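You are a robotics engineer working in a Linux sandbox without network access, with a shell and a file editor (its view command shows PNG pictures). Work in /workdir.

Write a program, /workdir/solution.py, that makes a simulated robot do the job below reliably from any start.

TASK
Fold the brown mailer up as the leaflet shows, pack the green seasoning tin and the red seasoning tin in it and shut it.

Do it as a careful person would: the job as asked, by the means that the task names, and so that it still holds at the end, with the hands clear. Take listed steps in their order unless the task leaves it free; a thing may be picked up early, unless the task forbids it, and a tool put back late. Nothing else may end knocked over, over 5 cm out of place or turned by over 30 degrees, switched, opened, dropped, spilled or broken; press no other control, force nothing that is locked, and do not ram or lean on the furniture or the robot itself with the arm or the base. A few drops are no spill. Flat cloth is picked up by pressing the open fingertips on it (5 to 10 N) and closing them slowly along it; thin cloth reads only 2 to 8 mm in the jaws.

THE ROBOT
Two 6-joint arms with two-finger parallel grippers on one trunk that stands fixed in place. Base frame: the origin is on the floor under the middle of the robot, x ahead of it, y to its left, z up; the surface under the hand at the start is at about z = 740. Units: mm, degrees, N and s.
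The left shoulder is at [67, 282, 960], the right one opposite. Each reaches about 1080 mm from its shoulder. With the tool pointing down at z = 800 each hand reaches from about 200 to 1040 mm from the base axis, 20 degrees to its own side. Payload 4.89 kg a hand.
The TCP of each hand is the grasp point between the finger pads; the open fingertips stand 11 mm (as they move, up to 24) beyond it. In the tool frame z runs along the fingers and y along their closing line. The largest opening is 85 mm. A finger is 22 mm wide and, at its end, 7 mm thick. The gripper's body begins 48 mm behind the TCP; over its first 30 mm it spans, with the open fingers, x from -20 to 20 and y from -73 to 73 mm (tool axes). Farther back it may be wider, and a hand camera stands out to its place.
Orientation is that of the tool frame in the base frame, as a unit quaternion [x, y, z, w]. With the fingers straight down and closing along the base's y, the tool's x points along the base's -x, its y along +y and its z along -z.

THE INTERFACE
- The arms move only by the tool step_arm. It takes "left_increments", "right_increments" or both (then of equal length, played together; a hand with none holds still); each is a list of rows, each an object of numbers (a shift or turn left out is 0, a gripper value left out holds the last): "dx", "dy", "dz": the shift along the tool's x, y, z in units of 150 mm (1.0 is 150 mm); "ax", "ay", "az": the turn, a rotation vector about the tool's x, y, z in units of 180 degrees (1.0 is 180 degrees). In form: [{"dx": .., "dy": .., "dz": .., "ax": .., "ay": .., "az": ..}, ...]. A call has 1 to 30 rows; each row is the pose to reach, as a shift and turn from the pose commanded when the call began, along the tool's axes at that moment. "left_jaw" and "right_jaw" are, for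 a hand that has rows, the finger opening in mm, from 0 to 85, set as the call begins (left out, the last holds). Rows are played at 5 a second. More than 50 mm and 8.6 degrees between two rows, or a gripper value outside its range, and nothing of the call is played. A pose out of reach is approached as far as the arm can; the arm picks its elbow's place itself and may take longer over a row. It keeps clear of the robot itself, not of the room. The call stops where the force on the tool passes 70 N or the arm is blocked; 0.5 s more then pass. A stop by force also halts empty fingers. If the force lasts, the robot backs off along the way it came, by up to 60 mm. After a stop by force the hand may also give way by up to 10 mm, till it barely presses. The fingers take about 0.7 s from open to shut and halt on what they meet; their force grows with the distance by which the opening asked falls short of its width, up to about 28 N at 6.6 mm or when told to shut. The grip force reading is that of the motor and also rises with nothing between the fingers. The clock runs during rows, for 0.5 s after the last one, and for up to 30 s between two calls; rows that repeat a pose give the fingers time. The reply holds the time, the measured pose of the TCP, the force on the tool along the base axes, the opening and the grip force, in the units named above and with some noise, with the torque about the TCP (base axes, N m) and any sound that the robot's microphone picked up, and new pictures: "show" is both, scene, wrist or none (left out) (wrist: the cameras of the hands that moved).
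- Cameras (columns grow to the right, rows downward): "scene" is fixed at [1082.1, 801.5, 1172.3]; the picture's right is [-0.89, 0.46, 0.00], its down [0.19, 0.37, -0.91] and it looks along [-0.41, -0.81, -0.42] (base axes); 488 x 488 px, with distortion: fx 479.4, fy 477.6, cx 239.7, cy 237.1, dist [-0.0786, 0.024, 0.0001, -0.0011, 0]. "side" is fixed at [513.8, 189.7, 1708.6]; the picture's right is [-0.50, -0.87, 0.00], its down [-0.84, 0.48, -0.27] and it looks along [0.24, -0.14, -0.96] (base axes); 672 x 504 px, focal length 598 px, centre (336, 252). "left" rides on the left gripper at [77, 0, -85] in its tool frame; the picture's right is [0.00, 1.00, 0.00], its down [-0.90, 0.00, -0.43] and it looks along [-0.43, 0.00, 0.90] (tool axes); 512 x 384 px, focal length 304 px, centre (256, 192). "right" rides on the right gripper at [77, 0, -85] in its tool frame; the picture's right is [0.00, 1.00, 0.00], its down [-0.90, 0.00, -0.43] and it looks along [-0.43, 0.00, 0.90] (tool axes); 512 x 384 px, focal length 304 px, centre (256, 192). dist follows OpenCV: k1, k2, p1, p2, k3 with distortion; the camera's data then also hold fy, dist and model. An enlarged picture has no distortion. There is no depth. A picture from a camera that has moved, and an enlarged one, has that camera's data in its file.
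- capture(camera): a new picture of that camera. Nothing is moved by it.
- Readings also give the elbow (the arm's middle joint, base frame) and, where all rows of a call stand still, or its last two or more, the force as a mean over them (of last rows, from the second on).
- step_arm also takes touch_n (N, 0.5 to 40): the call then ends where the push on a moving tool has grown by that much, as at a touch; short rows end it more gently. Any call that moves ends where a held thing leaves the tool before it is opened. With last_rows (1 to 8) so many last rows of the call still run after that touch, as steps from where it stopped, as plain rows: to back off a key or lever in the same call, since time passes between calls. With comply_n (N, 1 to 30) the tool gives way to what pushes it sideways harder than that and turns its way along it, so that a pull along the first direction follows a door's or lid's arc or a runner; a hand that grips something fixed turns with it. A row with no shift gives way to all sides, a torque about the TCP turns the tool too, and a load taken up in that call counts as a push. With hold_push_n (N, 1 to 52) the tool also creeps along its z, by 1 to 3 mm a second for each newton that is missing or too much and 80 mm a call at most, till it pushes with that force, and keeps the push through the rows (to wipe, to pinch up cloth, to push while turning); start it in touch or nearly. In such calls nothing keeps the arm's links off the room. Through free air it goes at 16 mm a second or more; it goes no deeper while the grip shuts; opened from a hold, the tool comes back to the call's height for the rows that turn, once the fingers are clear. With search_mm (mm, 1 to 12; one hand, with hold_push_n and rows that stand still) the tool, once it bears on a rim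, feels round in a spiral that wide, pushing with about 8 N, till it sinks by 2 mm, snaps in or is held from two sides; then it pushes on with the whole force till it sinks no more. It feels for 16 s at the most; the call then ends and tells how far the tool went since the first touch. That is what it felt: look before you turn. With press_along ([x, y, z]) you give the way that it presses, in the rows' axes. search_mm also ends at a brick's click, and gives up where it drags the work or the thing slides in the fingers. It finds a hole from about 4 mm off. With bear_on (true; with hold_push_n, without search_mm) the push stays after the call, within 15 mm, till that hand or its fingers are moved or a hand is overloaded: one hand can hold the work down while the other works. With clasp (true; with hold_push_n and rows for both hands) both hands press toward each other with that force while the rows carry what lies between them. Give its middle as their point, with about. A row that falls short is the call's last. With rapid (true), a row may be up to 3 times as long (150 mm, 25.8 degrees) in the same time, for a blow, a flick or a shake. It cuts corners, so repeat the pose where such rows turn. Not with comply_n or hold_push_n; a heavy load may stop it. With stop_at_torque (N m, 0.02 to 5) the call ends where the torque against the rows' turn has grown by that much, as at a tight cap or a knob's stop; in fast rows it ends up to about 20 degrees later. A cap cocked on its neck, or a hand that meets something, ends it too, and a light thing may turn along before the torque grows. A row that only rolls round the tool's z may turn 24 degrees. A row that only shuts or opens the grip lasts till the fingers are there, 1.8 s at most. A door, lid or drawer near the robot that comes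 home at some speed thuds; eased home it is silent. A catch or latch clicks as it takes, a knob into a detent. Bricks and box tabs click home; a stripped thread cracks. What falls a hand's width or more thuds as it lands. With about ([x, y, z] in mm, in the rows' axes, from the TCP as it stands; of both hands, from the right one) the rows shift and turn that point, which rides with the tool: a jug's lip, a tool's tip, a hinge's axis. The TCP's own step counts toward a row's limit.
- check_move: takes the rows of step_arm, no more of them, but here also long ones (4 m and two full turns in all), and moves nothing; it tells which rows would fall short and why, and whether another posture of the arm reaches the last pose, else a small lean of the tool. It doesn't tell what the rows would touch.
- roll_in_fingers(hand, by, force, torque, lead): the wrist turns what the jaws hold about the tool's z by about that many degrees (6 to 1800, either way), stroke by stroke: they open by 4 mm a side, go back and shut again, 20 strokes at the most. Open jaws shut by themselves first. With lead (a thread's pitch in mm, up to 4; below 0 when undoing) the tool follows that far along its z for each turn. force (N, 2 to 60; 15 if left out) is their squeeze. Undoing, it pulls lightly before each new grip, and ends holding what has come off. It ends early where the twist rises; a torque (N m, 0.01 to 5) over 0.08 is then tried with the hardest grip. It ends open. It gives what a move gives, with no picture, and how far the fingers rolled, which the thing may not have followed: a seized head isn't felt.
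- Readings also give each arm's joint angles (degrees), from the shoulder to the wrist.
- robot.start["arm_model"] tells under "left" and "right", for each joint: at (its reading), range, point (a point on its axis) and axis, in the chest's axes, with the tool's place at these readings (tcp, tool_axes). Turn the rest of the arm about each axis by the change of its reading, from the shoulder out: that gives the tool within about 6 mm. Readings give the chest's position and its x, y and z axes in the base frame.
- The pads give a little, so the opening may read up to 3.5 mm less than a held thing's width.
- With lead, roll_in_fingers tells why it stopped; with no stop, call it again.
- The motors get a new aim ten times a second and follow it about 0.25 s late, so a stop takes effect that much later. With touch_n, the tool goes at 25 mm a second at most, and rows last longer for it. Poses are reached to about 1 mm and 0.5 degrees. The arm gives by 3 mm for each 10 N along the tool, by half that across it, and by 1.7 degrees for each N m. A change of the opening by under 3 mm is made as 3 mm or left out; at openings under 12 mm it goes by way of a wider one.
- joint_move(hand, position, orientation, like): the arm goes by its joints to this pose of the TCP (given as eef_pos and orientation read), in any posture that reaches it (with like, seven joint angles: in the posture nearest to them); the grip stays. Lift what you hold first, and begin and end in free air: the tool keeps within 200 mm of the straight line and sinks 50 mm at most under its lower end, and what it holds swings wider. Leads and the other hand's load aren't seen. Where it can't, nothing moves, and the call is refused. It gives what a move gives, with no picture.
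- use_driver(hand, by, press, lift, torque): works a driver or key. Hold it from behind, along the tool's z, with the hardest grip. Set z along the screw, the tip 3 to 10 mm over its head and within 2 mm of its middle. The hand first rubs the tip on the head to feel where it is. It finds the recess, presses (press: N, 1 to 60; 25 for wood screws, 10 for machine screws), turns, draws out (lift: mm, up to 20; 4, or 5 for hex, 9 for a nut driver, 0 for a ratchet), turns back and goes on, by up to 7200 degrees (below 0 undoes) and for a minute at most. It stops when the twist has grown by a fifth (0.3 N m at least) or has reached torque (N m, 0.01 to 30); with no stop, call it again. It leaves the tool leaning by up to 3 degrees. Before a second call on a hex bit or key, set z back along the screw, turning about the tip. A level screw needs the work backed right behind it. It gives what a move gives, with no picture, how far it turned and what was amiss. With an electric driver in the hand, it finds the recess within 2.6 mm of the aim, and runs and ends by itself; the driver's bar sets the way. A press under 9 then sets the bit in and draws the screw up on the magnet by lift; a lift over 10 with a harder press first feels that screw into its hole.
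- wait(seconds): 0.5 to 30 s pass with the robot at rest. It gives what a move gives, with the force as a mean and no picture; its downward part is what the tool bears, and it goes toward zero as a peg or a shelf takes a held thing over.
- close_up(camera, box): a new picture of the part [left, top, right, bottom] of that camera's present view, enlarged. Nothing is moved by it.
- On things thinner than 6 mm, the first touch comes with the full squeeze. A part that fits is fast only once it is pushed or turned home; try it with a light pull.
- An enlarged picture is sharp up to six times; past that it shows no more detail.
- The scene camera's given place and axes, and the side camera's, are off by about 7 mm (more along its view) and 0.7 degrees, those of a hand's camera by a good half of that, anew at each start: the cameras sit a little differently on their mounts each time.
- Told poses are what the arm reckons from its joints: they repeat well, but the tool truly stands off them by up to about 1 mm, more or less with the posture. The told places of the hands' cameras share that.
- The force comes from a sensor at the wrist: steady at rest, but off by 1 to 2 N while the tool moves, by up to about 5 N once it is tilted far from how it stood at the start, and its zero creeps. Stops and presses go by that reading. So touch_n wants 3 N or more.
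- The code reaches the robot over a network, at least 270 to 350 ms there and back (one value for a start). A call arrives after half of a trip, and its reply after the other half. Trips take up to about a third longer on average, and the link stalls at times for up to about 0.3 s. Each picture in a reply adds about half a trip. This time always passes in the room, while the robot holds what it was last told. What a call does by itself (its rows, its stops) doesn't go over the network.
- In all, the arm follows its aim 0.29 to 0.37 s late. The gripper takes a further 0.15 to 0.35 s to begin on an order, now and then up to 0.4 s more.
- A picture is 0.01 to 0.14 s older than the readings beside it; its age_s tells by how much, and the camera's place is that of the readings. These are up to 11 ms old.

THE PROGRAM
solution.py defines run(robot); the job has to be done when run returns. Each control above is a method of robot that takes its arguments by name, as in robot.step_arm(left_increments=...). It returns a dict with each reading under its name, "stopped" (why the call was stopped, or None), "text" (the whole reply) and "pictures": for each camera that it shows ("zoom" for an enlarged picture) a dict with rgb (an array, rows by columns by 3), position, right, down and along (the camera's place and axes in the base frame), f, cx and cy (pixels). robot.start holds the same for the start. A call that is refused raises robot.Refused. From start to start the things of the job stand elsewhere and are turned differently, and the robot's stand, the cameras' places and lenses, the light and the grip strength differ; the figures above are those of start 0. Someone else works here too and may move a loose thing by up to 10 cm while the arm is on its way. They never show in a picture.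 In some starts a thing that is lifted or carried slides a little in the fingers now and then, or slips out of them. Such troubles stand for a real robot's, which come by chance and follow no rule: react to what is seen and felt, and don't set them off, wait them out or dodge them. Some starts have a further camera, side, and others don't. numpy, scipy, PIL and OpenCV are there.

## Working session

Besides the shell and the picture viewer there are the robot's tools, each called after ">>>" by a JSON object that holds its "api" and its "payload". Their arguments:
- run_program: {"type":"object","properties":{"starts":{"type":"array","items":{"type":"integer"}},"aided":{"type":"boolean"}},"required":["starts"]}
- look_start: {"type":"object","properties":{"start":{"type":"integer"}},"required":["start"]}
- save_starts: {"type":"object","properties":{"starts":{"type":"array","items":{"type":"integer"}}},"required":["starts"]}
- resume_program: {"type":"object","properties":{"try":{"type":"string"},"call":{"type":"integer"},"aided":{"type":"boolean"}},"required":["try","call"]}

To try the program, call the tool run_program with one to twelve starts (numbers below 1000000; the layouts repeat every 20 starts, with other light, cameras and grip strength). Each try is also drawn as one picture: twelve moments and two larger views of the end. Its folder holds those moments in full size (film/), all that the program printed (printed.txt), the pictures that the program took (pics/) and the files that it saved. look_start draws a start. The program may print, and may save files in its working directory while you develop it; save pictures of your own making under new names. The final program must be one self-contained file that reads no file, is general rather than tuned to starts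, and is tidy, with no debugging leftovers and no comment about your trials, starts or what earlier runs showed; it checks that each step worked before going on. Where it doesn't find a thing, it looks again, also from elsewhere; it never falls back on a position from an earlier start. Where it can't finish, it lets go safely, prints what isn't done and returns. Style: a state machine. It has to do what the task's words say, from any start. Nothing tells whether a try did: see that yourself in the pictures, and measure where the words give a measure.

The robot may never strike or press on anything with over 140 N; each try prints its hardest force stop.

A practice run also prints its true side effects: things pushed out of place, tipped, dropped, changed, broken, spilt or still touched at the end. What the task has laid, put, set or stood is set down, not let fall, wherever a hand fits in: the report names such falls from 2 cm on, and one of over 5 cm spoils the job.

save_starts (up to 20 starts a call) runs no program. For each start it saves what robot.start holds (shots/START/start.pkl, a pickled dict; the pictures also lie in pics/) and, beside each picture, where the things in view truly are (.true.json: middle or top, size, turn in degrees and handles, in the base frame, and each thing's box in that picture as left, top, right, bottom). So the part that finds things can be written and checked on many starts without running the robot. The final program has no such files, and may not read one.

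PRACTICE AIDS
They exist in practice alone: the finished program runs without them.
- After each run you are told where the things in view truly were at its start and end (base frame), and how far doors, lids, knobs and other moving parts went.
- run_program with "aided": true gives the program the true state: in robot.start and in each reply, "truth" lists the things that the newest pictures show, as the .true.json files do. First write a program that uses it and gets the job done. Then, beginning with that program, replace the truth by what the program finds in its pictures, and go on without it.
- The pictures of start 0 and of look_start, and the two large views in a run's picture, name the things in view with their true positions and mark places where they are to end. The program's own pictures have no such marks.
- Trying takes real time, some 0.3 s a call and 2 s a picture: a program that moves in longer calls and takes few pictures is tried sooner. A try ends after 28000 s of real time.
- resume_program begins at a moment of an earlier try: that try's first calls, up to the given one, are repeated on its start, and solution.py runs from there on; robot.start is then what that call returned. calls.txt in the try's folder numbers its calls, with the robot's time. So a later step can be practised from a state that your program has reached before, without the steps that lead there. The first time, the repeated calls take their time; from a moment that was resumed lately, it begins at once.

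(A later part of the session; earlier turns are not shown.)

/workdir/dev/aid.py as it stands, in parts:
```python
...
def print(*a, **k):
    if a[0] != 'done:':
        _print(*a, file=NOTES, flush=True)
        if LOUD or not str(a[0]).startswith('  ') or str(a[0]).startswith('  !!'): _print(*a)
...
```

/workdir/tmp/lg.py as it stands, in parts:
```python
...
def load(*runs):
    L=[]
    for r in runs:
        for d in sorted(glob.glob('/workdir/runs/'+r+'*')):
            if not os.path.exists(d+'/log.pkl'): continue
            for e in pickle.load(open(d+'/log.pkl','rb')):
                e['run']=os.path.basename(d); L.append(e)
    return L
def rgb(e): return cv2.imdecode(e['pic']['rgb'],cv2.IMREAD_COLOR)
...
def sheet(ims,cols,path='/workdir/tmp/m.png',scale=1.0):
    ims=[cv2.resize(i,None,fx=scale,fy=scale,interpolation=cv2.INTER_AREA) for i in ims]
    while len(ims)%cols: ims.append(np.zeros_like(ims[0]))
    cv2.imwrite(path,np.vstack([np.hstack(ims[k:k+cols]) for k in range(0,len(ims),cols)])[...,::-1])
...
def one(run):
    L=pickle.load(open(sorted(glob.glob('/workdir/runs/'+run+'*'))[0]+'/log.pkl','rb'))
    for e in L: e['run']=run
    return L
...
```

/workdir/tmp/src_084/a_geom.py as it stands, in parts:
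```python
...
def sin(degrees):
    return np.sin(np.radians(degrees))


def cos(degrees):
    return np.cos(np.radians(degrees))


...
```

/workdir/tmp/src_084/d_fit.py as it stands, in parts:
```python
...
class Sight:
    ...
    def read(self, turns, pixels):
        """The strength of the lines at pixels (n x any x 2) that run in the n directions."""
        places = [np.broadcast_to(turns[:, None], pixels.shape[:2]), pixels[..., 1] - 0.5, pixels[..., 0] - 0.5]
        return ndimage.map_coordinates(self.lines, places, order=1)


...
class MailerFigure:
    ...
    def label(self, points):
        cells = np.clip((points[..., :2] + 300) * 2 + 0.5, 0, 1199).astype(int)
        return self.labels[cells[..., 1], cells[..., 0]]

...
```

```bash
cd /workdir && cat > tmp/u7.py <<'EOF'
"""u7.py RUN: last true state of every fold, tins in the box frame, board offset"""
import sys,glob,pickle,numpy as np
for d in sorted(glob.glob('/workdir/runs/'+sys.argv[1]+'_*')):
    try: L=pickle.load(open(d+'/log.pkl','rb'))
    except Exception: print(d,'no log'); continue
    T={}; first={}
    for e in L:
        for t in e['truth'] or []:
            T[t['name']]=t; first.setdefault(t['name'],t)
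    f={n[13:]:t['now'] for n,t in T.items() if 'now' in t}
    sh=lambda n:''.join(w[0] for w in n.split())
    print(d[-7:],' '.join('%s=%.0f'%(sh(n),v) for n,v in sorted(f.items()) if abs(v-90)>1.6),'n=%d'%len(f),'board',np.round(np.array(T['prep board']['centre'][:2])-first['prep board']['centre'][:2]),round(T['prep board']['yaw']-first['prep board']['yaw']))
EOF
python3 tmp/u7.py 085; cat tmp/lg.py; python3 - <<'EOF'
import pickle,numpy as np
L=pickle.load(open('/workdir/runs/085_start23/log.pkl','rb'))
for e in L:
    if 608<e['call']<700:
        print(e['call'],e['hand'],e['what'],[(np.round(t['centre']).tolist(),round(t['yaw'])) for t in e['truth'] or [] if t['name']=='seasoning tin'], np.round(e['pose'][:3,3]))
EOF
```

```text
start21 liw=86 llw=98 lwt=94 riw=86 rlw=97 rwt=93 n=16 board [-8. -4.] 0
start23 liw=86 llw=99 lwt=93 riw=86 rlw=98 rwt=93 n=16 board [6. 4.] 0
start29 liw=86 llw=100 lwt=94 riw=86 rlw=100 rwt=93 n=16 board [2. 2.] -1
start30 liw=86 llw=99 lwt=94 riw=86 rlw=100 rwt=93 n=16 board [ 8. -3.] 0
start32 liw=86 llw=101 lwt=93 riw=86 rlw=98 rwt=94 n=16 board [ 0. -7.] 0
start38 liw=86 llw=96 lwt=93 riw=86 rlw=98 rwt=94 tf=88 n=16 board [0. 6.] -1
start42 llw=102 riw=86 rlw=98 rwt=94 n=16 board [8. 6.] 0
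start45 liw=86 llw=100 lwt=94 riw=86 rlw=96 rwt=94 n=16 board [ 6. 12.] 0
start51 liw=86 llw=99 lwt=94 riw=86 rlw=99 rwt=93 n=16 board [ 2. -1.] 0
start53 liw=86 llw=103 lwt=93 riw=86 rlw=97 rwt=94 tf=88 n=16 board [-1. -6.] -1
start54 liw=86 llw=97 lwt=93 riw=86 rlw=99 rwt=94 n=16 board [11. -2.] 1
start55 liw=86 llw=99 lwt=94 riw=86 rlw=97 rwt=94 n=16 board [ 6. -3.] 0
import pickle,glob,sys,os
import numpy as np, cv2
_s=''.join(open(f).read() for f in sorted(glob.glob('/workdir/src/*.py')))
exec(compile(_s,'src','exec'),globals())
np.set_printoptions(precision=1, suppress=True, linewidth=200)
def load(*runs):
    L=[]
    for r in runs:
        for d in sorted(glob.glob('/workdir/runs/'+r+'*')):
            if not os.path.exists(d+'/log.pkl'): continue
            for e in pickle.load(open(d+'/log.pkl','rb')):
                e['run']=os.path.basename(d); L.append(e)
    return L
def rgb(e): return cv2.imdecode(e['pic']['rgb'],cv2.IMREAD_COLOR)
def pic(e):
    p=Picture(e['hand'],dict(e['pic'],rgb=rgb(e)),e['pose'],e['balls']); p.balance(e['grey']); return p
def sheet(ims,cols,path='/workdir/tmp/m.png',scale=1.0):
    ims=[cv2.resize(i,None,fx=scale,fy=scale,interpolation=cv2.INTER_AREA) for i in ims]
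    while len(ims)%cols: ims.append(np.zeros_like(ims[0]))
    cv2.imwrite(path,np.vstack([np.hstack(ims[k:k+cols]) for k in range(0,len(ims),cols)])[...,::-1])
def label(im,t): im=im.copy(); cv2.putText(im,t,(4,22),0,0.8,(255,255,0),2); return im
def one(run):
    L=pickle.load(open(sorted(glob.glob('/workdir/runs/'+run+'*'))[0]+'/log.pkl','rb'))
    for e in L: e['run']=run
    return L
def bare_eyes():
    class R: pass
    st=pickle.load(open('/workdir/shots/0/start.pkl','rb')); r=R(); r.start=st; return Eyes(Rig(r))
def epic(eyes,e):
    p=pic(e); p.camera=p.told@nudge(eyes.fixes[HANDS.index(e['hand'])]); return p
def overlay(fit,values,k=0,zoom=1):
    s=fit.sights[k]; im=cv2.resize(np.clip(s.picture.rgb*(150/np.percentile(s.picture.rgb,80)),0,255).astype(np.uint8),None,fx=zoom,fy=zoom,interpolation=cv2.INTER_CUBIC)
    part,flat,px,n,w=fit.outline(s,values,fit.figure.parts(values[18:])); f=s.read(s.turns(n),px[:,None])[:,0]; op=s.picture.sample(s.picture.open,px)>0.99
    for p,a,o in zip(px,f,op):
        if abs(p).max()<2000: cv2.circle(im,tuple(int(v) for v in (p*zoom-0.5)*8),8,(0,255,0) if a>0.4 else (255,0,0) if o else (90,90,255),-1,cv2.LINE_AA,3)
    return im
def sh(folds): return ' '.join('%s=%.0f' % (n[:2] if isinstance(n, str) else ''.join(w[0] for w in n[0].split()) + '+-'[n[1] < 0], v) for n, v in folds.items())
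_q=Fit.quality
def _quality(self,values,least):
    Eyes.last=self,values; return _q(self,values,least)
Fit.quality=_quality
610 left board [([561.0, 166.0, 752.0], -166), ([695.0, 295.0, 756.0], 31)] [751. 280. 897.]
611 left tin [([561.0, 166.0, 752.0], -166), ([695.0, 295.0, 756.0], 31)] [751. 280. 897.]
613 left tin [([561.0, 166.0, 752.0], -166), ([695.0, 295.0, 756.0], 31)] [716. 260. 897.]
615 left tin [([561.0, 166.0, 752.0], -166), ([695.0, 295.0, 756.0], 31)] [694. 295. 835.]
627 right mailer [([561.0, 166.0, 752.0], -166), ([732.0, 133.0, 754.0], 23)] [ 517.  186. 1048.]
633 left board [([561.0, 166.0, 752.0], -166), ([732.0, 133.0, 754.0], 23)] [687. 240. 967.]
635 left tin [([561.0, 166.0, 752.0], -166), ([732.0, 133.0, 754.0], 23)] [755.  61. 890.]
637 left tin [([561.0, 166.0, 752.0], -166), ([732.0, 133.0, 754.0], 23)] [ 668.   21. 1077.]
639 left tin [([561.0, 166.0, 752.0], -166), ([732.0, 133.0, 754.0], 23)] [731. 133. 827.]
648 right mailer [([561.0, 166.0, 752.0], -166), ([477.0, 182.0, 843.0], -167)] [ 587.   92. 1100.]
649 left held_tin [([561.0, 166.0, 752.0], -166), ([477.0, 182.0, 843.0], -167)] [480. 183. 858.]
667 right mailer [([561.0, 168.0, 752.0], -166), ([732.0, 133.0, 754.0], 23)] [545. 195. 986.]
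674 left board [([561.0, 168.0, 752.0], -166), ([732.0, 133.0, 754.0], 23)] [691. 227. 966.]
677 left tin [([561.0, 168.0, 752.0], -166), ([732.0, 133.0, 754.0], 23)] [ 621.   92. 1009.]
679 left tin [([561.0, 168.0, 752.0], -166), ([732.0, 133.0, 754.0], 23)] [732. 133. 827.]
688 right mailer [([561.0, 168.0, 752.0], -166), ([478.0, 183.0, 843.0], -167)] [ 587.   91. 1101.]
689 left held_tin [([561.0, 168.0, 752.0], -166), ([478.0, 183.0, 843.0], -167)] [480. 184. 857.]
698 left mailer [([563.0, 159.0, 752.0], -170), ([542.0, 238.0, 752.0], -166)] [ 556.  199. 1053.]
699 left tin [([563.0, 159.0, 752.0], -170), ([542.0, 238.0, 752.0], -166)] [ 556.  199. 1053.]
```

```bash
cd /workdir && cat src/a_geom.py src/g_look.py
```

```text
"""Fold a roll-end mailer from its flat blank, pack two tins in it and shut it.

Lengths are in mm, angles in degrees, forces in N, and poses are 4 x 4 matrices.
"""
import contextlib
import itertools
from functools import partial

import cv2
import numpy as np
from scipy import ndimage
from scipy.spatial.transform import Rotation

X, Y, Z = np.eye(3)
HANDS = ("left", "right")
SIDES = (1, -1)
TABLE = 740.0


class Trouble(Exception):
    """A step did not work out."""


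class NoWay(Trouble):
    """A hand cannot get to a pose without coming too near something."""


# ---------------------------------------------------------------- geometry

def vec(*values):
    return np.array(values, float)


def unit(v):
    return np.asarray(v, float) / np.linalg.norm(v)


def sin(degrees):
    return np.sin(np.radians(degrees))


def cos(degrees):
    return np.cos(np.radians(degrees))


def wrap(degrees):
    return (degrees + 180.0) % 360.0 - 180.0


def other(hand):
    return "right" if hand == "left" else "left"


def shift(*offset):
    """A pose that only shifts."""
    pose = np.eye(4)
    pose[:3, 3] = offset if len(offset) == 3 else offset[0]
    return pose


def turn(axis, degrees, point=(0.0, 0.0, 0.0)):
    """A pose that turns about an axis through a point."""
    x, y, z = unit(axis)
    cross = np.array([[0, -z, y], [z, 0, -x], [-y, x, 0]])
    pose = np.eye(4)
    pose[:3, :3] += sin(degrees) * cross + (1 - cos(degrees)) * cross @ cross
    pose[:3, 3] = np.asarray(point, float) - pose[:3, :3] @ point
    return pose


def lying(spots, height=TABLE):
    """The pose, or poses, of a thing that lies at (x, y, yaw)."""
    spots = np.asarray(spots, float)
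    poses = np.zeros(spots.shape[:-1] + (4, 4)) + shift(0, 0, height)
    c, s = cos(spots[..., 2]), sin(spots[..., 2])
    poses[..., 0, 0], poses[..., 0, 1], poses[..., 1, 0], poses[..., 1, 1] = c, -s, s, c
    poses[..., :2, 3] = spots[..., :2]
    return poses


def spot_of(pose):
    return vec(pose[0, 3], pose[1, 3], np.degrees(np.arctan2(pose[1, 0], pose[0, 0])))


def alike(spot, model):
    """The spot of a thing whose two ends are alike, with its yaw nearest to that of another spot."""
    return vec(*spot[:2], model[2] + wrap(2 * (spot[2] - model[2])) / 2)


def gap(a, b):
    """The distance and the angle between two poses."""
    spin = np.clip((np.trace(a[:3, :3].T @ b[:3, :3]) - 1) / 2, -1, 1)
    return np.linalg.norm(a[:3, 3] - b[:3, 3]), np.degrees(np.arccos(spin))


def offset(a, b):
    """About how far a thing's rim moves between two poses."""
    far, turned = gap(a, b)
    return far + 1.5 * turned


def place(pose, points):
    """Points of a frame, seen from outside. With several poses, one set of points for each."""
    origin = pose[..., :3, 3] if pose.ndim == 2 else pose[..., None, :3, 3]
    return np.asarray(points, float) @ np.swapaxes(pose[..., :3, :3], -1, -2) + origin


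def inverse(pose):
    return np.linalg.inv(pose)


def between(a, b, step, angle):
    """Poses that lead evenly from a to b (without a), at most step and angle apart."""
    spin = Rotation.from_matrix(a[:3, :3].T @ b[:3, :3]).as_rotvec()
    span = b[:3, 3] - a[:3, 3]
    count = int(np.ceil(max(np.linalg.norm(span) / step, np.degrees(np.linalg.norm(spin)) / angle, 0.5)))
    poses = []
    for part in np.arange(1, count + 1) / count:
        pose = shift(a[:3, 3] + span * part)
        pose[:3, :3] = a[:3, :3] @ Rotation.from_rotvec(spin * part).as_matrix()
        poses.append(pose)
    return poses


def block(pose, low, high):
    """An obstacle: the box between two corners in a frame."""
    low, high = np.asarray(low, float), np.asarray(high, float)
    return inverse(pose @ shift((low + high) / 2)), abs(high - low) / 2


def distance(points, blocks):
    """How far each point is from the nearest block."""
    nearest = np.full(points.shape[:-1], 1e6, np.float32)
    flat = points.reshape(-1, 3).astype(np.float32)
    for back, half in blocks:
        over = np.abs(flat @ back[:3, :3].T.astype(np.float32) + back[:3, 3].astype(np.float32))
        over = np.maximum(over - half.astype(np.float32), 0)
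        nearest = np.minimum(nearest, np.einsum("ij,ij->i", over, over).reshape(nearest.shape))
    return np.sqrt(nearest)



# ---------------------------------------------------------------- looking

class Eyes:
    """Takes pictures with the hands' cameras and finds the things in them."""

    def __init__(self, rig):
        self.rig = rig
        self.mounts, self.grey = {}, {}
        self.figure = MailerFigure()
        self.fixes, self.doubt = np.zeros((2, 6)), np.tile(np.repeat((4.0, 0.45), 3), 2)
        for hand in HANDS:
            picture = Picture(hand, rig.readings["pictures"][hand], rig.pose(hand), [])
            self.mounts[hand] = inverse(picture.tcp) @ picture.told
            self.grey[hand] = np.zeros(3)
            self.lens = picture.f, picture.centre

    def capture(self, hand):
        data = self.rig.call("capture", camera=hand)["pictures"][hand]
        picture = Picture(hand, data, self.rig.pose(hand), [self.rig.balls(arm) for arm in HANDS])
        picture.balance(self.grey[hand])
        picture.camera = picture.told @ nudge(self.fixes[HANDS.index(hand)])
        return picture

    def survey(self, views, blocks):
        """Pictures from high up, in directions (heading towards the hand's own side, tilt)."""
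        pictures = []
        for hand in HANDS:
            self.rig.go_by(hand, max(1120 - self.rig.aim[hand][2, 3], 2) * Z)
        for hand in HANDS:
            side, own = self.rig.arms[hand].side, []
            for heading, tilt in views:
                ahead = vec(cos(heading), side * sin(heading), 0)
                pose = tool(vec(440, 310 * side, 1250) + 60 * ahead, ahead * sin(tilt) - Z * cos(tilt), -ahead, 85)
                self.rig.fly(hand, pose, blocks, jaw=85)
                own.append(self.capture(hand))
            cast = neutral(own)
            self.grey[hand] = self.grey[hand] + cast
            for picture in own:
                picture.balance(cast)
            pictures += own
        return pictures

    def viewpoint(self, hand, points, wish, blocks, others, tried):
        """A new pose from which a camera sees most of some points, best from the direction `wish`, and its merit."""
        rig, mount = self.rig, self.mounts[hand]
        middle, poses = (points.min(0) + points.max(0) + points.mean(0)) / 3, []
        tilts = (-75, -60, -45, -28, -12, 0, 11, 22)
        for bearing, tilt, far in itertools.product(range(0, 360, 20), tilts, (250, 320, 390, 460)):
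            aside = vec(cos(bearing), sin(bearing), 0)
            pose = tool((0, 0, 0), -aside * sin(tilt) - Z * cos(tilt), aside)
            poses.append(shift(middle - place(pose @ mount, far * unit((0, -0.17, 1)))) @ pose)
        poses = np.array(poses)
        joints, room = rig.arms[hand].solve(poses)
        good = (room > 12) & (rig.clearance(hand, joints, rig.opening(hand), blocks, others) > 30)
        if not good.any():
            return None, -np.inf
        poses, joints = poses[good], joints[good]
        cameras = poses @ mount
        local = place(inverse(cameras), points)
        pixels = local[..., :2] / np.maximum(local[..., 2:], 1) * self.lens[0]
        seen = (abs(pixels) < self.lens[1] - 22).all(2)
        own = hand_balls(rig.opening(hand))[:12]
        for centres, radii in ((place(inverse(mount), own[:, :3])[None], own[:, 3]),
                               (place(inverse(cameras), others[0]), others[1])):
            rays = local / np.linalg.norm(local, axis=2, keepdims=True)
            ahead = rays @ np.swapaxes(centres, 1, 2)
            seen &= ~((ahead > 0) & ((centres ** 2).sum(2)[:, None] - ahead ** 2 < radii ** 2)).any(2)
        away = cameras[:, :3, 3] - middle
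        far = np.linalg.norm(away, axis=1)
        merit = (1.4 * seen.mean(1) - 0.5 * np.linalg.norm(away / far[:, None] - unit(wish), axis=1) - far / 900
                 - abs(joints - rig.joints(hand)).max(1) / 1200)
        for eye in tried:
            merit -= 0.5 * np.exp(-(np.linalg.norm(cameras[:, :3, 3] - eye, axis=1) / 110) ** 2)
        return poses[merit.argmax()], merit.max()

    def look(self, hands, points, wish, blocks, tried, coming=None):
        """Take a picture of some points with the hand that gets the best view.

        `tried` collects the camera's places, and `coming` holds the other arm's balls on the way that it's to take.
        """
        rig, views = self.rig, []
        for hand in hands:
            idle = other(hand)
            others = coming or rig.balls_at(idle, rig.aim[idle] if idle in rig.busy else rig.resting[idle])
            views.append((*self.viewpoint(hand, points, wish, blocks, others, tried), hand))
        pose, _, hand = max(views, key=lambda view: view[1])
        if pose is None:
            raise NoWay("no hand gets a view of the work")
        tried.append((pose @ self.mounts[hand])[:3, 3])
        rig.transfer(hand, pose, blocks)
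        return self.capture(hand)

    def layout(self):
        """The table, the leaflet, the blank and the board. More pictures are taken until all are found."""
        pictures, blocks, missing = [], [], None
        for views in (((60, 15), (0, 22), (-55, 10)), ((-100, 0), (-25, 18), (30, 20), (100, 0))):
            pictures += self.survey(views, blocks)
            corner, sure = seek_table(Chart(pictures, TABLE, (650, 100), 900, 8))
            table = lying(corner)
            chart = Chart(pictures, TABLE + CARD, (650, 100), 950, 5, table)
            (leaflet, clear), (blank, plain) = seek_leaflet(chart, table), seek_blank(chart)
            board, white = seek_board(Chart(pictures, TABLE + BOARD[2], (650, 100), 750, 5, table))
            scores = {"table": sure / 0.85, "leaflet": clear / 1.3, "blank": plain / 0.58, "board": white / 0.6}
            missing = [name for name, score in scores.items() if score < 1]
            if not missing:
                return table, lying(leaflet), blank, board
        raise Trouble("not found: " + ", ".join(missing))

    def mailer_fit(self, pictures, box, folds, loose=(), firm=()):
        names = self.figure.NAMES[1:]
        spreads = [15 if name in loose else 0.4 if name in firm or name not in folds else 2.5 for name in names]
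        images = [np.log(cv2.GaussianBlur(picture.rgb, (0, 0), 0.7) + 20) for picture in pictures]
        return Fit([Sight(picture, image, 0.004) for picture, image in zip(pictures, images)], self.figure, box,
                   [folds.get(name, 0.0) for name in names], np.r_[8, 8, 0, 0, 0, 3, self.doubt, spreads])

    def calibrate(self, pictures, box):
        """Find how the cameras sit on their mounts from pictures of the flat blank. Returns the blank's pose."""
        fit = self.mailer_fit(pictures, box, {})
        fit.spreads[18:] = 0
        values = fit.settle(fit.expected, (6, 5, 4, 3, 2, 1.5, 1.2, 1.2))
        if fit.quality(values, 800) < 0.5:
            raise Trouble("the pictures of the blank do not agree")
        self.fixes += values[6:18].reshape(2, 6)
        self.doubt = np.tile(np.repeat((0.6, 0.08), 3), 2)
        return fit.pose(values)

    def mailer(self, pictures, box, folds, outcomes, firm, doubt):
        """The mailer's pose, how plainly it is seen (1 is enough), and the folds that the outcomes leave open."""
        names = self.figure.NAMES[1:]
        loose = [name for name in names if any(name in outcome for outcome in outcomes)]
        joints = np.array([[{**folds, **outcome}.get(name, 0.0) for name in names] for outcome in outcomes or [{}]])
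        fit = self.mailer_fit(pictures, box, folds, loose, firm)
        values = max((fit.settle(fit.locate(angles, doubt), (3, 2, 2)) for angles in joints), key=fit.merit)
        for index in map(names.index, loose):
            angles = np.arange(joints[:, index].min() - 24, joints[:, index].max() + 25, 2)
            values = fit.sweep(values, 18 + index, angles)
        values = fit.settle(values, (2, 1.5, 1.2, 1.2))
        found = {name: values[18 + names.index(name)] for name in loose}
        return fit.pose(values), fit.quality(values, 100 * len(pictures)) / 0.56, found

    def board(self, picture, pose, doubt):
        """The board's pose, and how plainly it is seen."""
        fit = Fit([Sight(picture, brown(picture.colours), 0.04)], Slab(BOARD, 15), pose, [],
                  np.r_[8, 8, 0, 0, 0, 4, self.doubt])
        values = fit.settle(fit.locate([], doubt), (2, 1.5, 1.2))
        return fit.pose(values), fit.quality(values, 50) / 0.56

    def tin_fit(self, picture, colour, pose, spreads):
        picture.open = framed(np.ones_like(picture.open))
        sight = Sight(picture, tinted(colour)(picture.colours), 0.03)
        return Fit([sight], Slab(TIN, 12, LABEL), pose, [], np.r_[spreads, self.doubt])

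    def tin(self, picture, colour, pose, doubt):
        """The pose of a tin that lies at about the height of a pose, and how plainly it is seen."""
        spot, score = seek_tin(Chart([picture], pose[2, 3] + TIN[2], pose[:3, 3], 200 + 60 * doubt, 2), colour)
        fit = self.tin_fit(picture, colour, lying(alike(spot, spot_of(pose)), pose[2, 3]), (5, 5, 0, 0, 0, 4))
        values = fit.settle(fit.expected, (5, 4, 3, 2, 1.5, 1.2))
        return fit.pose(values), min(score / 0.4, fit.quality(values, 60) / 0.4)

    def held_tin(self, picture, colour):
        """The TCP's pose in the frame of the tin that it holds, which may have slid between the fingers."""
        fit = self.tin_fit(picture, colour, picture.tcp @ inverse(TIN_GRIP), (1, 8, 6, 12, 1, 1.5))
        slips = itertools.product(range(-18, 19, 6), (-8, 0), range(-24, 25, 12))
        values = max((fit.settle(np.r_[0, y, z, pitch, np.zeros(14)], (6, 4, 3, 2)) for y, z, pitch in slips),
                     key=fit.merit)
        values = fit.settle(values, (2, 1.5, 1.5))
        return inverse(fit.pose(values)) @ picture.tcp, fit.quality(values, 60) / 0.4
```

```bash
cd /workdir && grep -n "TIN\|SLOT" src/c_mailer.py src/e_ways.py src/d_fit.py src/d_eyes.py; grep -n -A32 "^class Slab" src/d_fit.py; grep -n -A12 "def tin_rest" src/e_ways.py; cat > /tmp/a.py <<'EOF'
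exec(open('/workdir/tmp/lg.py').read())
L=one('085_start23')
ims=[label(rgb(e),str(e['call'])) for e in L if e['call'] in (597,635,639,649,689,699)]
sheet(ims,3,scale=0.8)
EOF
python3 /tmp/a.py
```

```text
src/c_mailer.py:5:TIN = vec(54, 94, 18)
src/e_ways.py:157:SLOT = 37.0
src/e_ways.py:158:TIN_GRIP = tool((0, 3, 5 + 11 * sin(15)), vec(0, sin(15), -cos(15)), -Y, TIN[0])
src/e_ways.py:163:    tilt = 14 * x / SLOT
src/e_ways.py:164:    return shift(x, y, CARD + above + TIN[0] / 2 * abs(sin(tilt))) @ turn(Y, -tilt)
src/e_ways.py:167:TIN_IN = [shift(0, -70, 90), shift(0, -10, 80), shift(0, 0, 70), shift(0, 1, 30)]
src/e_ways.py:168:TIN_LOAD = np.c_[place(inverse(TIN_GRIP), [(x, y, 12) for x in (-15, 15) for y in (-34, 0, 34)]), [17] * 6]
src/e_ways.py:169:TIN_OUTLINE = np.c_[rounded(*TIN[:2], 12), np.zeros(16)]
src/d_eyes.py:166:    inside, outside = rim(chart.mask([rounded(*TIN[:2], 12)], 80), 7 / chart.cell)
96:class Slab:
97-    """The outline of a flat rigid thing, as it stands out from what is around it, and maybe a label on its top."""
98-
99-    def __init__(self, size, radius, label=None):
100-        self.height = size[2]
101-        self.points, self.outs = along_outline(rounded(*size[:2], radius), 4)
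102-        self.label = along_outline(rounded(*label, 0.1), 4) if label else (np.zeros((0, 3)), np.zeros((0, 3)))
103-
104-    def parts(self, joints):
105-        return np.eye(4)[None]
106-
107-    def edges(self, parts, eye):
108-        far = ((eye - self.points) * self.outs).sum(1) < 0
109-        points = np.vstack([self.points + np.outer(far * self.height, Z), self.label[0] + self.height * Z])
110-        outs = np.vstack([self.outs, self.label[1]])
111-        return np.zeros(len(points), int), points, np.cross(Z, outs), np.ones(len(points))
112-
113-
114-def nudge(values):
115-    """The pose of a small shift and turn."""
116-    pose = shift(values[:3])
117-    pose[:3, :3] = Rotation.from_rotvec(np.radians(values[3:6])).as_matrix()
118-    return pose
119-
120-
121-class Fit:
122-    """Lays a figure over the lines of some sights.
123-
124-    Its values are six changes of the pose, six of each hand's camera, and the figure's joints. Each is expected
125-    within its spread of where it begins.
126-    """
127-
128-    MISS = 0.25
161:def tin_rest(x, above=0.0, y=5.5):
162-    """Where a tin is set down: tilted, so that the hand stays clear of the side wall."""
163-    tilt = 14 * x / SLOT
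164-    return shift(x, y, CARD + above + TIN[0] / 2 * abs(sin(tilt))) @ turn(Y, -tilt)
165-
166-
167-TIN_IN = [shift(0, -70, 90), shift(0, -10, 80), shift(0, 0, 70), shift(0, 1, 30)]
168-TIN_LOAD = np.c_[place(inverse(TIN_GRIP), [(x, y, 12) for x in (-15, 15) for y in (-34, 0, 34)]), [17] * 6]
169-TIN_OUTLINE = np.c_[rounded(*TIN[:2], 12), np.zeros(16)]
170-FLOOR_PRESS = tool((0, -8, CARD), -Z, -Y, 80)
171-LEANING_PRESS = tool((0, -2, CARD), vec(0, sin(22), -cos(22)), -Y, 80, x=11)
172-BOARD_PRESS = tool((0, 0, BOARD[2]), -Z, -Y, 70)
173-HALF_TURN = turn(Z, 180)
```

View /workdir/tmp/m.png

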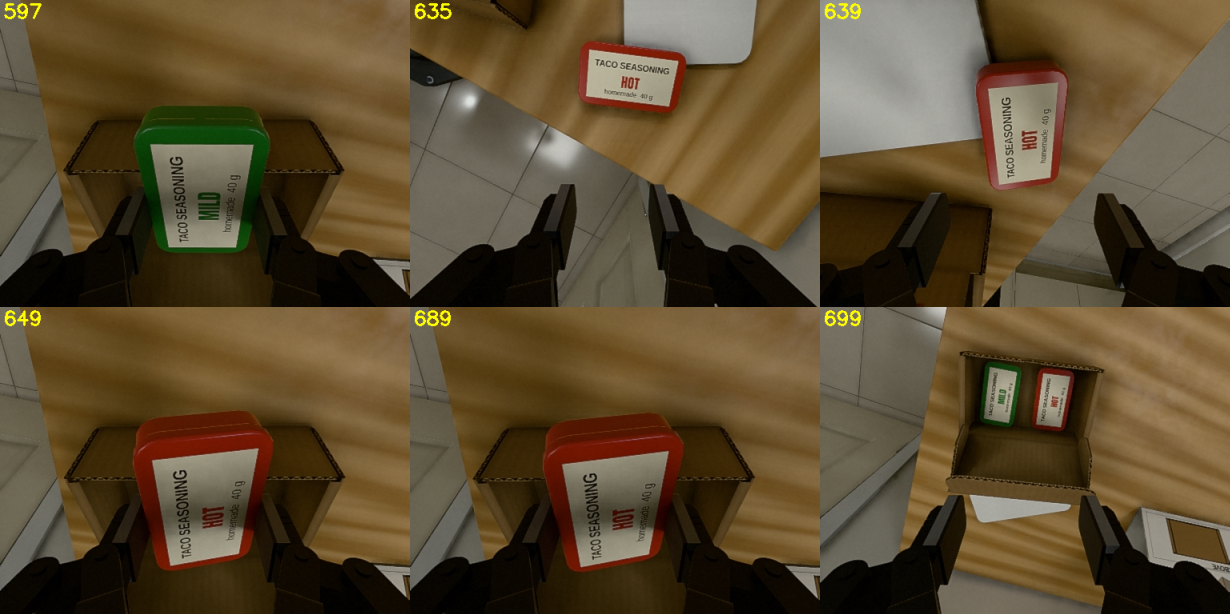

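```bash
cd /workdir && cat > tmp/u8.py <<'EOF'
"""jumps of things that the robot did not cause (heuristic): tin relative to the board before it is picked, box / board between pictures"""
import sys,glob,pickle,numpy as np
for d in sorted(sum((glob.glob('/workdir/runs/'+r+'_*') for r in sys.argv[1:]),[])):
    try: L=pickle.load(open(d+'/log.pkl','rb'))
    except Exception: continue
    out=[]; last={}
    for e in L:
        T=e['truth'] or []
        b=[t for t in T if t['name']=='prep board']
        if b:
            b=b[0]; c,s=np.cos(np.radians(b['yaw'])),np.sin(np.radians(b['yaw']))
            for t in T:
                if t['name']=='seasoning tin':
                    v=np.array(t['centre'][:2])-b['centre'][:2]; x,y=c*v[0]+s*v[1],-s*v[0]+c*v[1]
                    if abs(t['centre'][2]-752)>1 and t['centre'][2]<760 and (abs(x)>6 or abs(abs(y)-50)>6): out.append('tin@%d(%.0f,%.0f,%.0f)'%(e['call'],x,y,t['centre'][2]))
        for s in e.get('seen',[]):
            if s['name']=='mailer':
                a,r=s['args'][0],s['result'][0]; off=np.linalg.norm(a[:2,3]-r[:2,3])
                if off>28 and s['result'][1]>0.8: out.append('box@%d:%.0f'%(e['call'],off))
            if s['name']=='board':
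                a,r=s['args'][0],s['result'][0]; off=np.linalg.norm(a[:2,3]-r[:2,3])
                if off>20 and s['result'][1]>0.8: out.append('board@%d:%.0f'%(e['call'],off))
    print(d[-11:],' '.join(out)[:200])
EOF
python3 tmp/u8.py 073 076 085; grep -n -A8 "def inland\|def room_blocks" src/*.py | head -50; sed -n 150,180p src/d_eyes.py
```

```text
073_start20 box@61:32
073_start24 board@31:21
073_start25 
073_start27 
073_start30 box@522:39
073_start31 board@34:28 board@47:22
073_start32 
073_start34 board@22:79 board@24:78
073_start36 
073_start37 
073_start38 tin@524(6,-49,756) tin@524(7,51,756)
073_start39 
076_start21 box@75:28
076_start22 tin@460(-8,50,756) tin@462(-8,50,756) tin@464(-8,50,756) tin@471(-7,49,756)
076_start23 
076_start26 
076_start28 
076_start29 
076_start30 
076_start32 
076_start38 box@43:36
085_start21 
085_start23 tin@633(-54,-107,754) tin@635(-54,-107,754) tin@639(-54,-107,754) tin@674(-53,-104,754) tin@679(-53,-104,754)
085_start29 
085_start30 
085_start32 
085_start38 box@44:38
085_start42 
085_start45 
085_start51 
085_start53 
085_start54 board@588:27 board@601:21
085_start55 
src/c_mailer.py:70:def inland(table, points):
src/c_mailer.py-71-    """How far points lie inside the table's edges.
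src/c_mailer.py-72-
src/c_mailer.py-73-    The table's frame has its origin at the front right corner, x along the front edge and y towards the wall.
src/c_mailer.py-74-    """
src/c_mailer.py-75-    local = place(inverse(table), points)
src/c_mailer.py-76-    return np.minimum(np.minimum(-local[..., 0], local[..., 1]), TABLE_DEPTH - local[..., 1])
src/c_mailer.py-77-
src/c_mailer.py-78-
src/c_mailer.py:79:def room_blocks(table, leaflet):
src/c_mailer.py-80-    """The wall, its shelf and the leaflet as obstacles."""
src/c_mailer.py-81-    return [block(table, (-2000, TABLE_DEPTH, -700), (800, TABLE_DEPTH + 300, 1500)),
src/c_mailer.py-82-            block(table, (-2000, TABLE_DEPTH - 260, 530), (100, TABLE_DEPTH, 1000)),
src/c_mailer.py-83-            block(leaflet @ turn(X, -27), (-210, 0, 0), (210, 20, 297)),
src/c_mailer.py-84-            block(leaflet, (-210, 50, 0), (210, 195, 110))]
src/c_mailer.py-85-

def seek_blank(chart):
    stencil = chart.mask([panel[3] for panel in PANELS.values()], 320)
    inside, outside = rim(stencil, 22 / chart.cell)
    terms = [(chart.mean(paler), inside - outside), (np.minimum(chart.mean(brown), 0), stencil / stencil.sum())]
    return chart.seek(terms, np.arange(0, 360, 5), inset=60)


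def seek_board(chart):
    stencil = chart.mask([rounded(*BOARD[:2], 15)], 150)
    inside, outside = rim(stencil, 12 / chart.cell)
    terms = [(chart.mean(brown), outside - inside)]
    return chart.seek(terms, np.arange(0, 180, 6))


def seek_tin(chart, colour):
    inside, outside = rim(chart.mask([rounded(*TIN[:2], 12)], 80), 7 / chart.cell)
    return chart.seek([(chart.mean(tinted(colour)), inside - 0.7 * outside)], np.arange(0, 180, 6))


def seek_leaflet(chart, table):
    """The leaflet is where no picture shows the table top, with bare wood before and beside it."""
    top, known = False, False
    for colours, seen in chart.layers:
        parts, _ = ndimage.label(seen & (brown(colours) > 0))
        top = top | ((parts > 0) & (np.bincount(parts.ravel())[parts] * chart.cell ** 2 > 20000))
        known = known | seen
    foot = chart.mask([[(-205, 3), (205, 3), (205, 60), (-205, 60)]], 280)
    around = chart.mask([[(-250, -40), (250, -40), (250, 30), (215, 30), (215, -3), (-215, -3), (-215, 30), (-250, 30)]], 280)
    terms = [(((2.0 * top - 1) * known).astype(np.float32), around / around.sum() - foot / foot.sum())]
    return chart.seek(terms, spot_of(table)[2] + np.arange(-44, 45, 4), inset=150)
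```

```bash
cd /workdir && cat > /tmp/a.py <<'EOF'
import pickle,numpy as np
np.set_printoptions(precision=0,suppress=True)
for run,lo,hi in (('073_start34',0,50),('085_start54',570,620)):
    L=pickle.load(open('/workdir/runs/'+run+'/log.pkl','rb'))
    for e in L:
        if lo<e['call']<hi and e['what']=='board':
            s=e['seen'][-1]
            print(run,e['call'],[(np.round(t['centre'][:2]).tolist(),round(t['yaw'])) for t in e['truth'] or [] if t['name']=='prep board'],'prior',s['args'][0][:2,3],'got',s['result'][0][:2,3],round(s['result'][1],2))
EOF
python3 /tmp/a.py; grep -il "someone\|moved by\|somebody" runs/*/* 2>/dev/null | head; ls runs/085_start23; grep -c . runs/085_start23/printed.txt
```

```text
073_start34 20 [([670.0, -225.0], -173)] prior [ 665. -220.] got [ 667. -220.] 1.76
073_start34 22 [([670.0, -225.0], -173)] prior [ 667. -220.] got [ 674. -299.] 1.72
073_start34 24 [([670.0, -225.0], -173)] prior [ 674. -299.] got [ 667. -221.] 1.75
073_start34 26 [([670.0, -225.0], -173)] prior [ 667. -221.] got [ 669. -219.] 1.75
073_start34 34 [([732.0, -479.0], -173)] prior [ 725. -475.] got [ 729. -485.] 1.77
085_start54 577 [([920.0, -447.0], -173)] prior [ 920. -448.] got [ 919. -447.] 1.77
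085_start54 580 [([920.0, -447.0], -173)] prior [ 919. -447.] got [ 919. -447.] 1.76
085_start54 588 [([698.0, -227.0], -172)] prior [ 670. -229.] got [ 697. -226.] 1.76
085_start54 590 [([698.0, -227.0], -172)] prior [ 697. -226.] got [ 698. -227.] 1.77
085_start54 592 [([698.0, -227.0], -172)] prior [ 698. -227.] got [ 697. -227.] 1.76
085_start54 601 [([692.0, -227.0], -172)] prior [ 670. -229.] got [ 692. -226.] 1.76
085_start54 603 [([692.0, -227.0], -172)] prior [ 692. -226.] got [ 692. -227.] 1.77
085_start54 606 [([692.0, -227.0], -172)] prior [ 692. -227.] got [ 691. -227.] 1.76
085_start54 615 [([681.0, -227.0], -172)] prior [ 670. -229.] got [ 680. -227.] 1.76
calls.txt
film
film.png
log.pkl
notes.txt
pics
printed.txt
saved.pkl
solution.py
3
```

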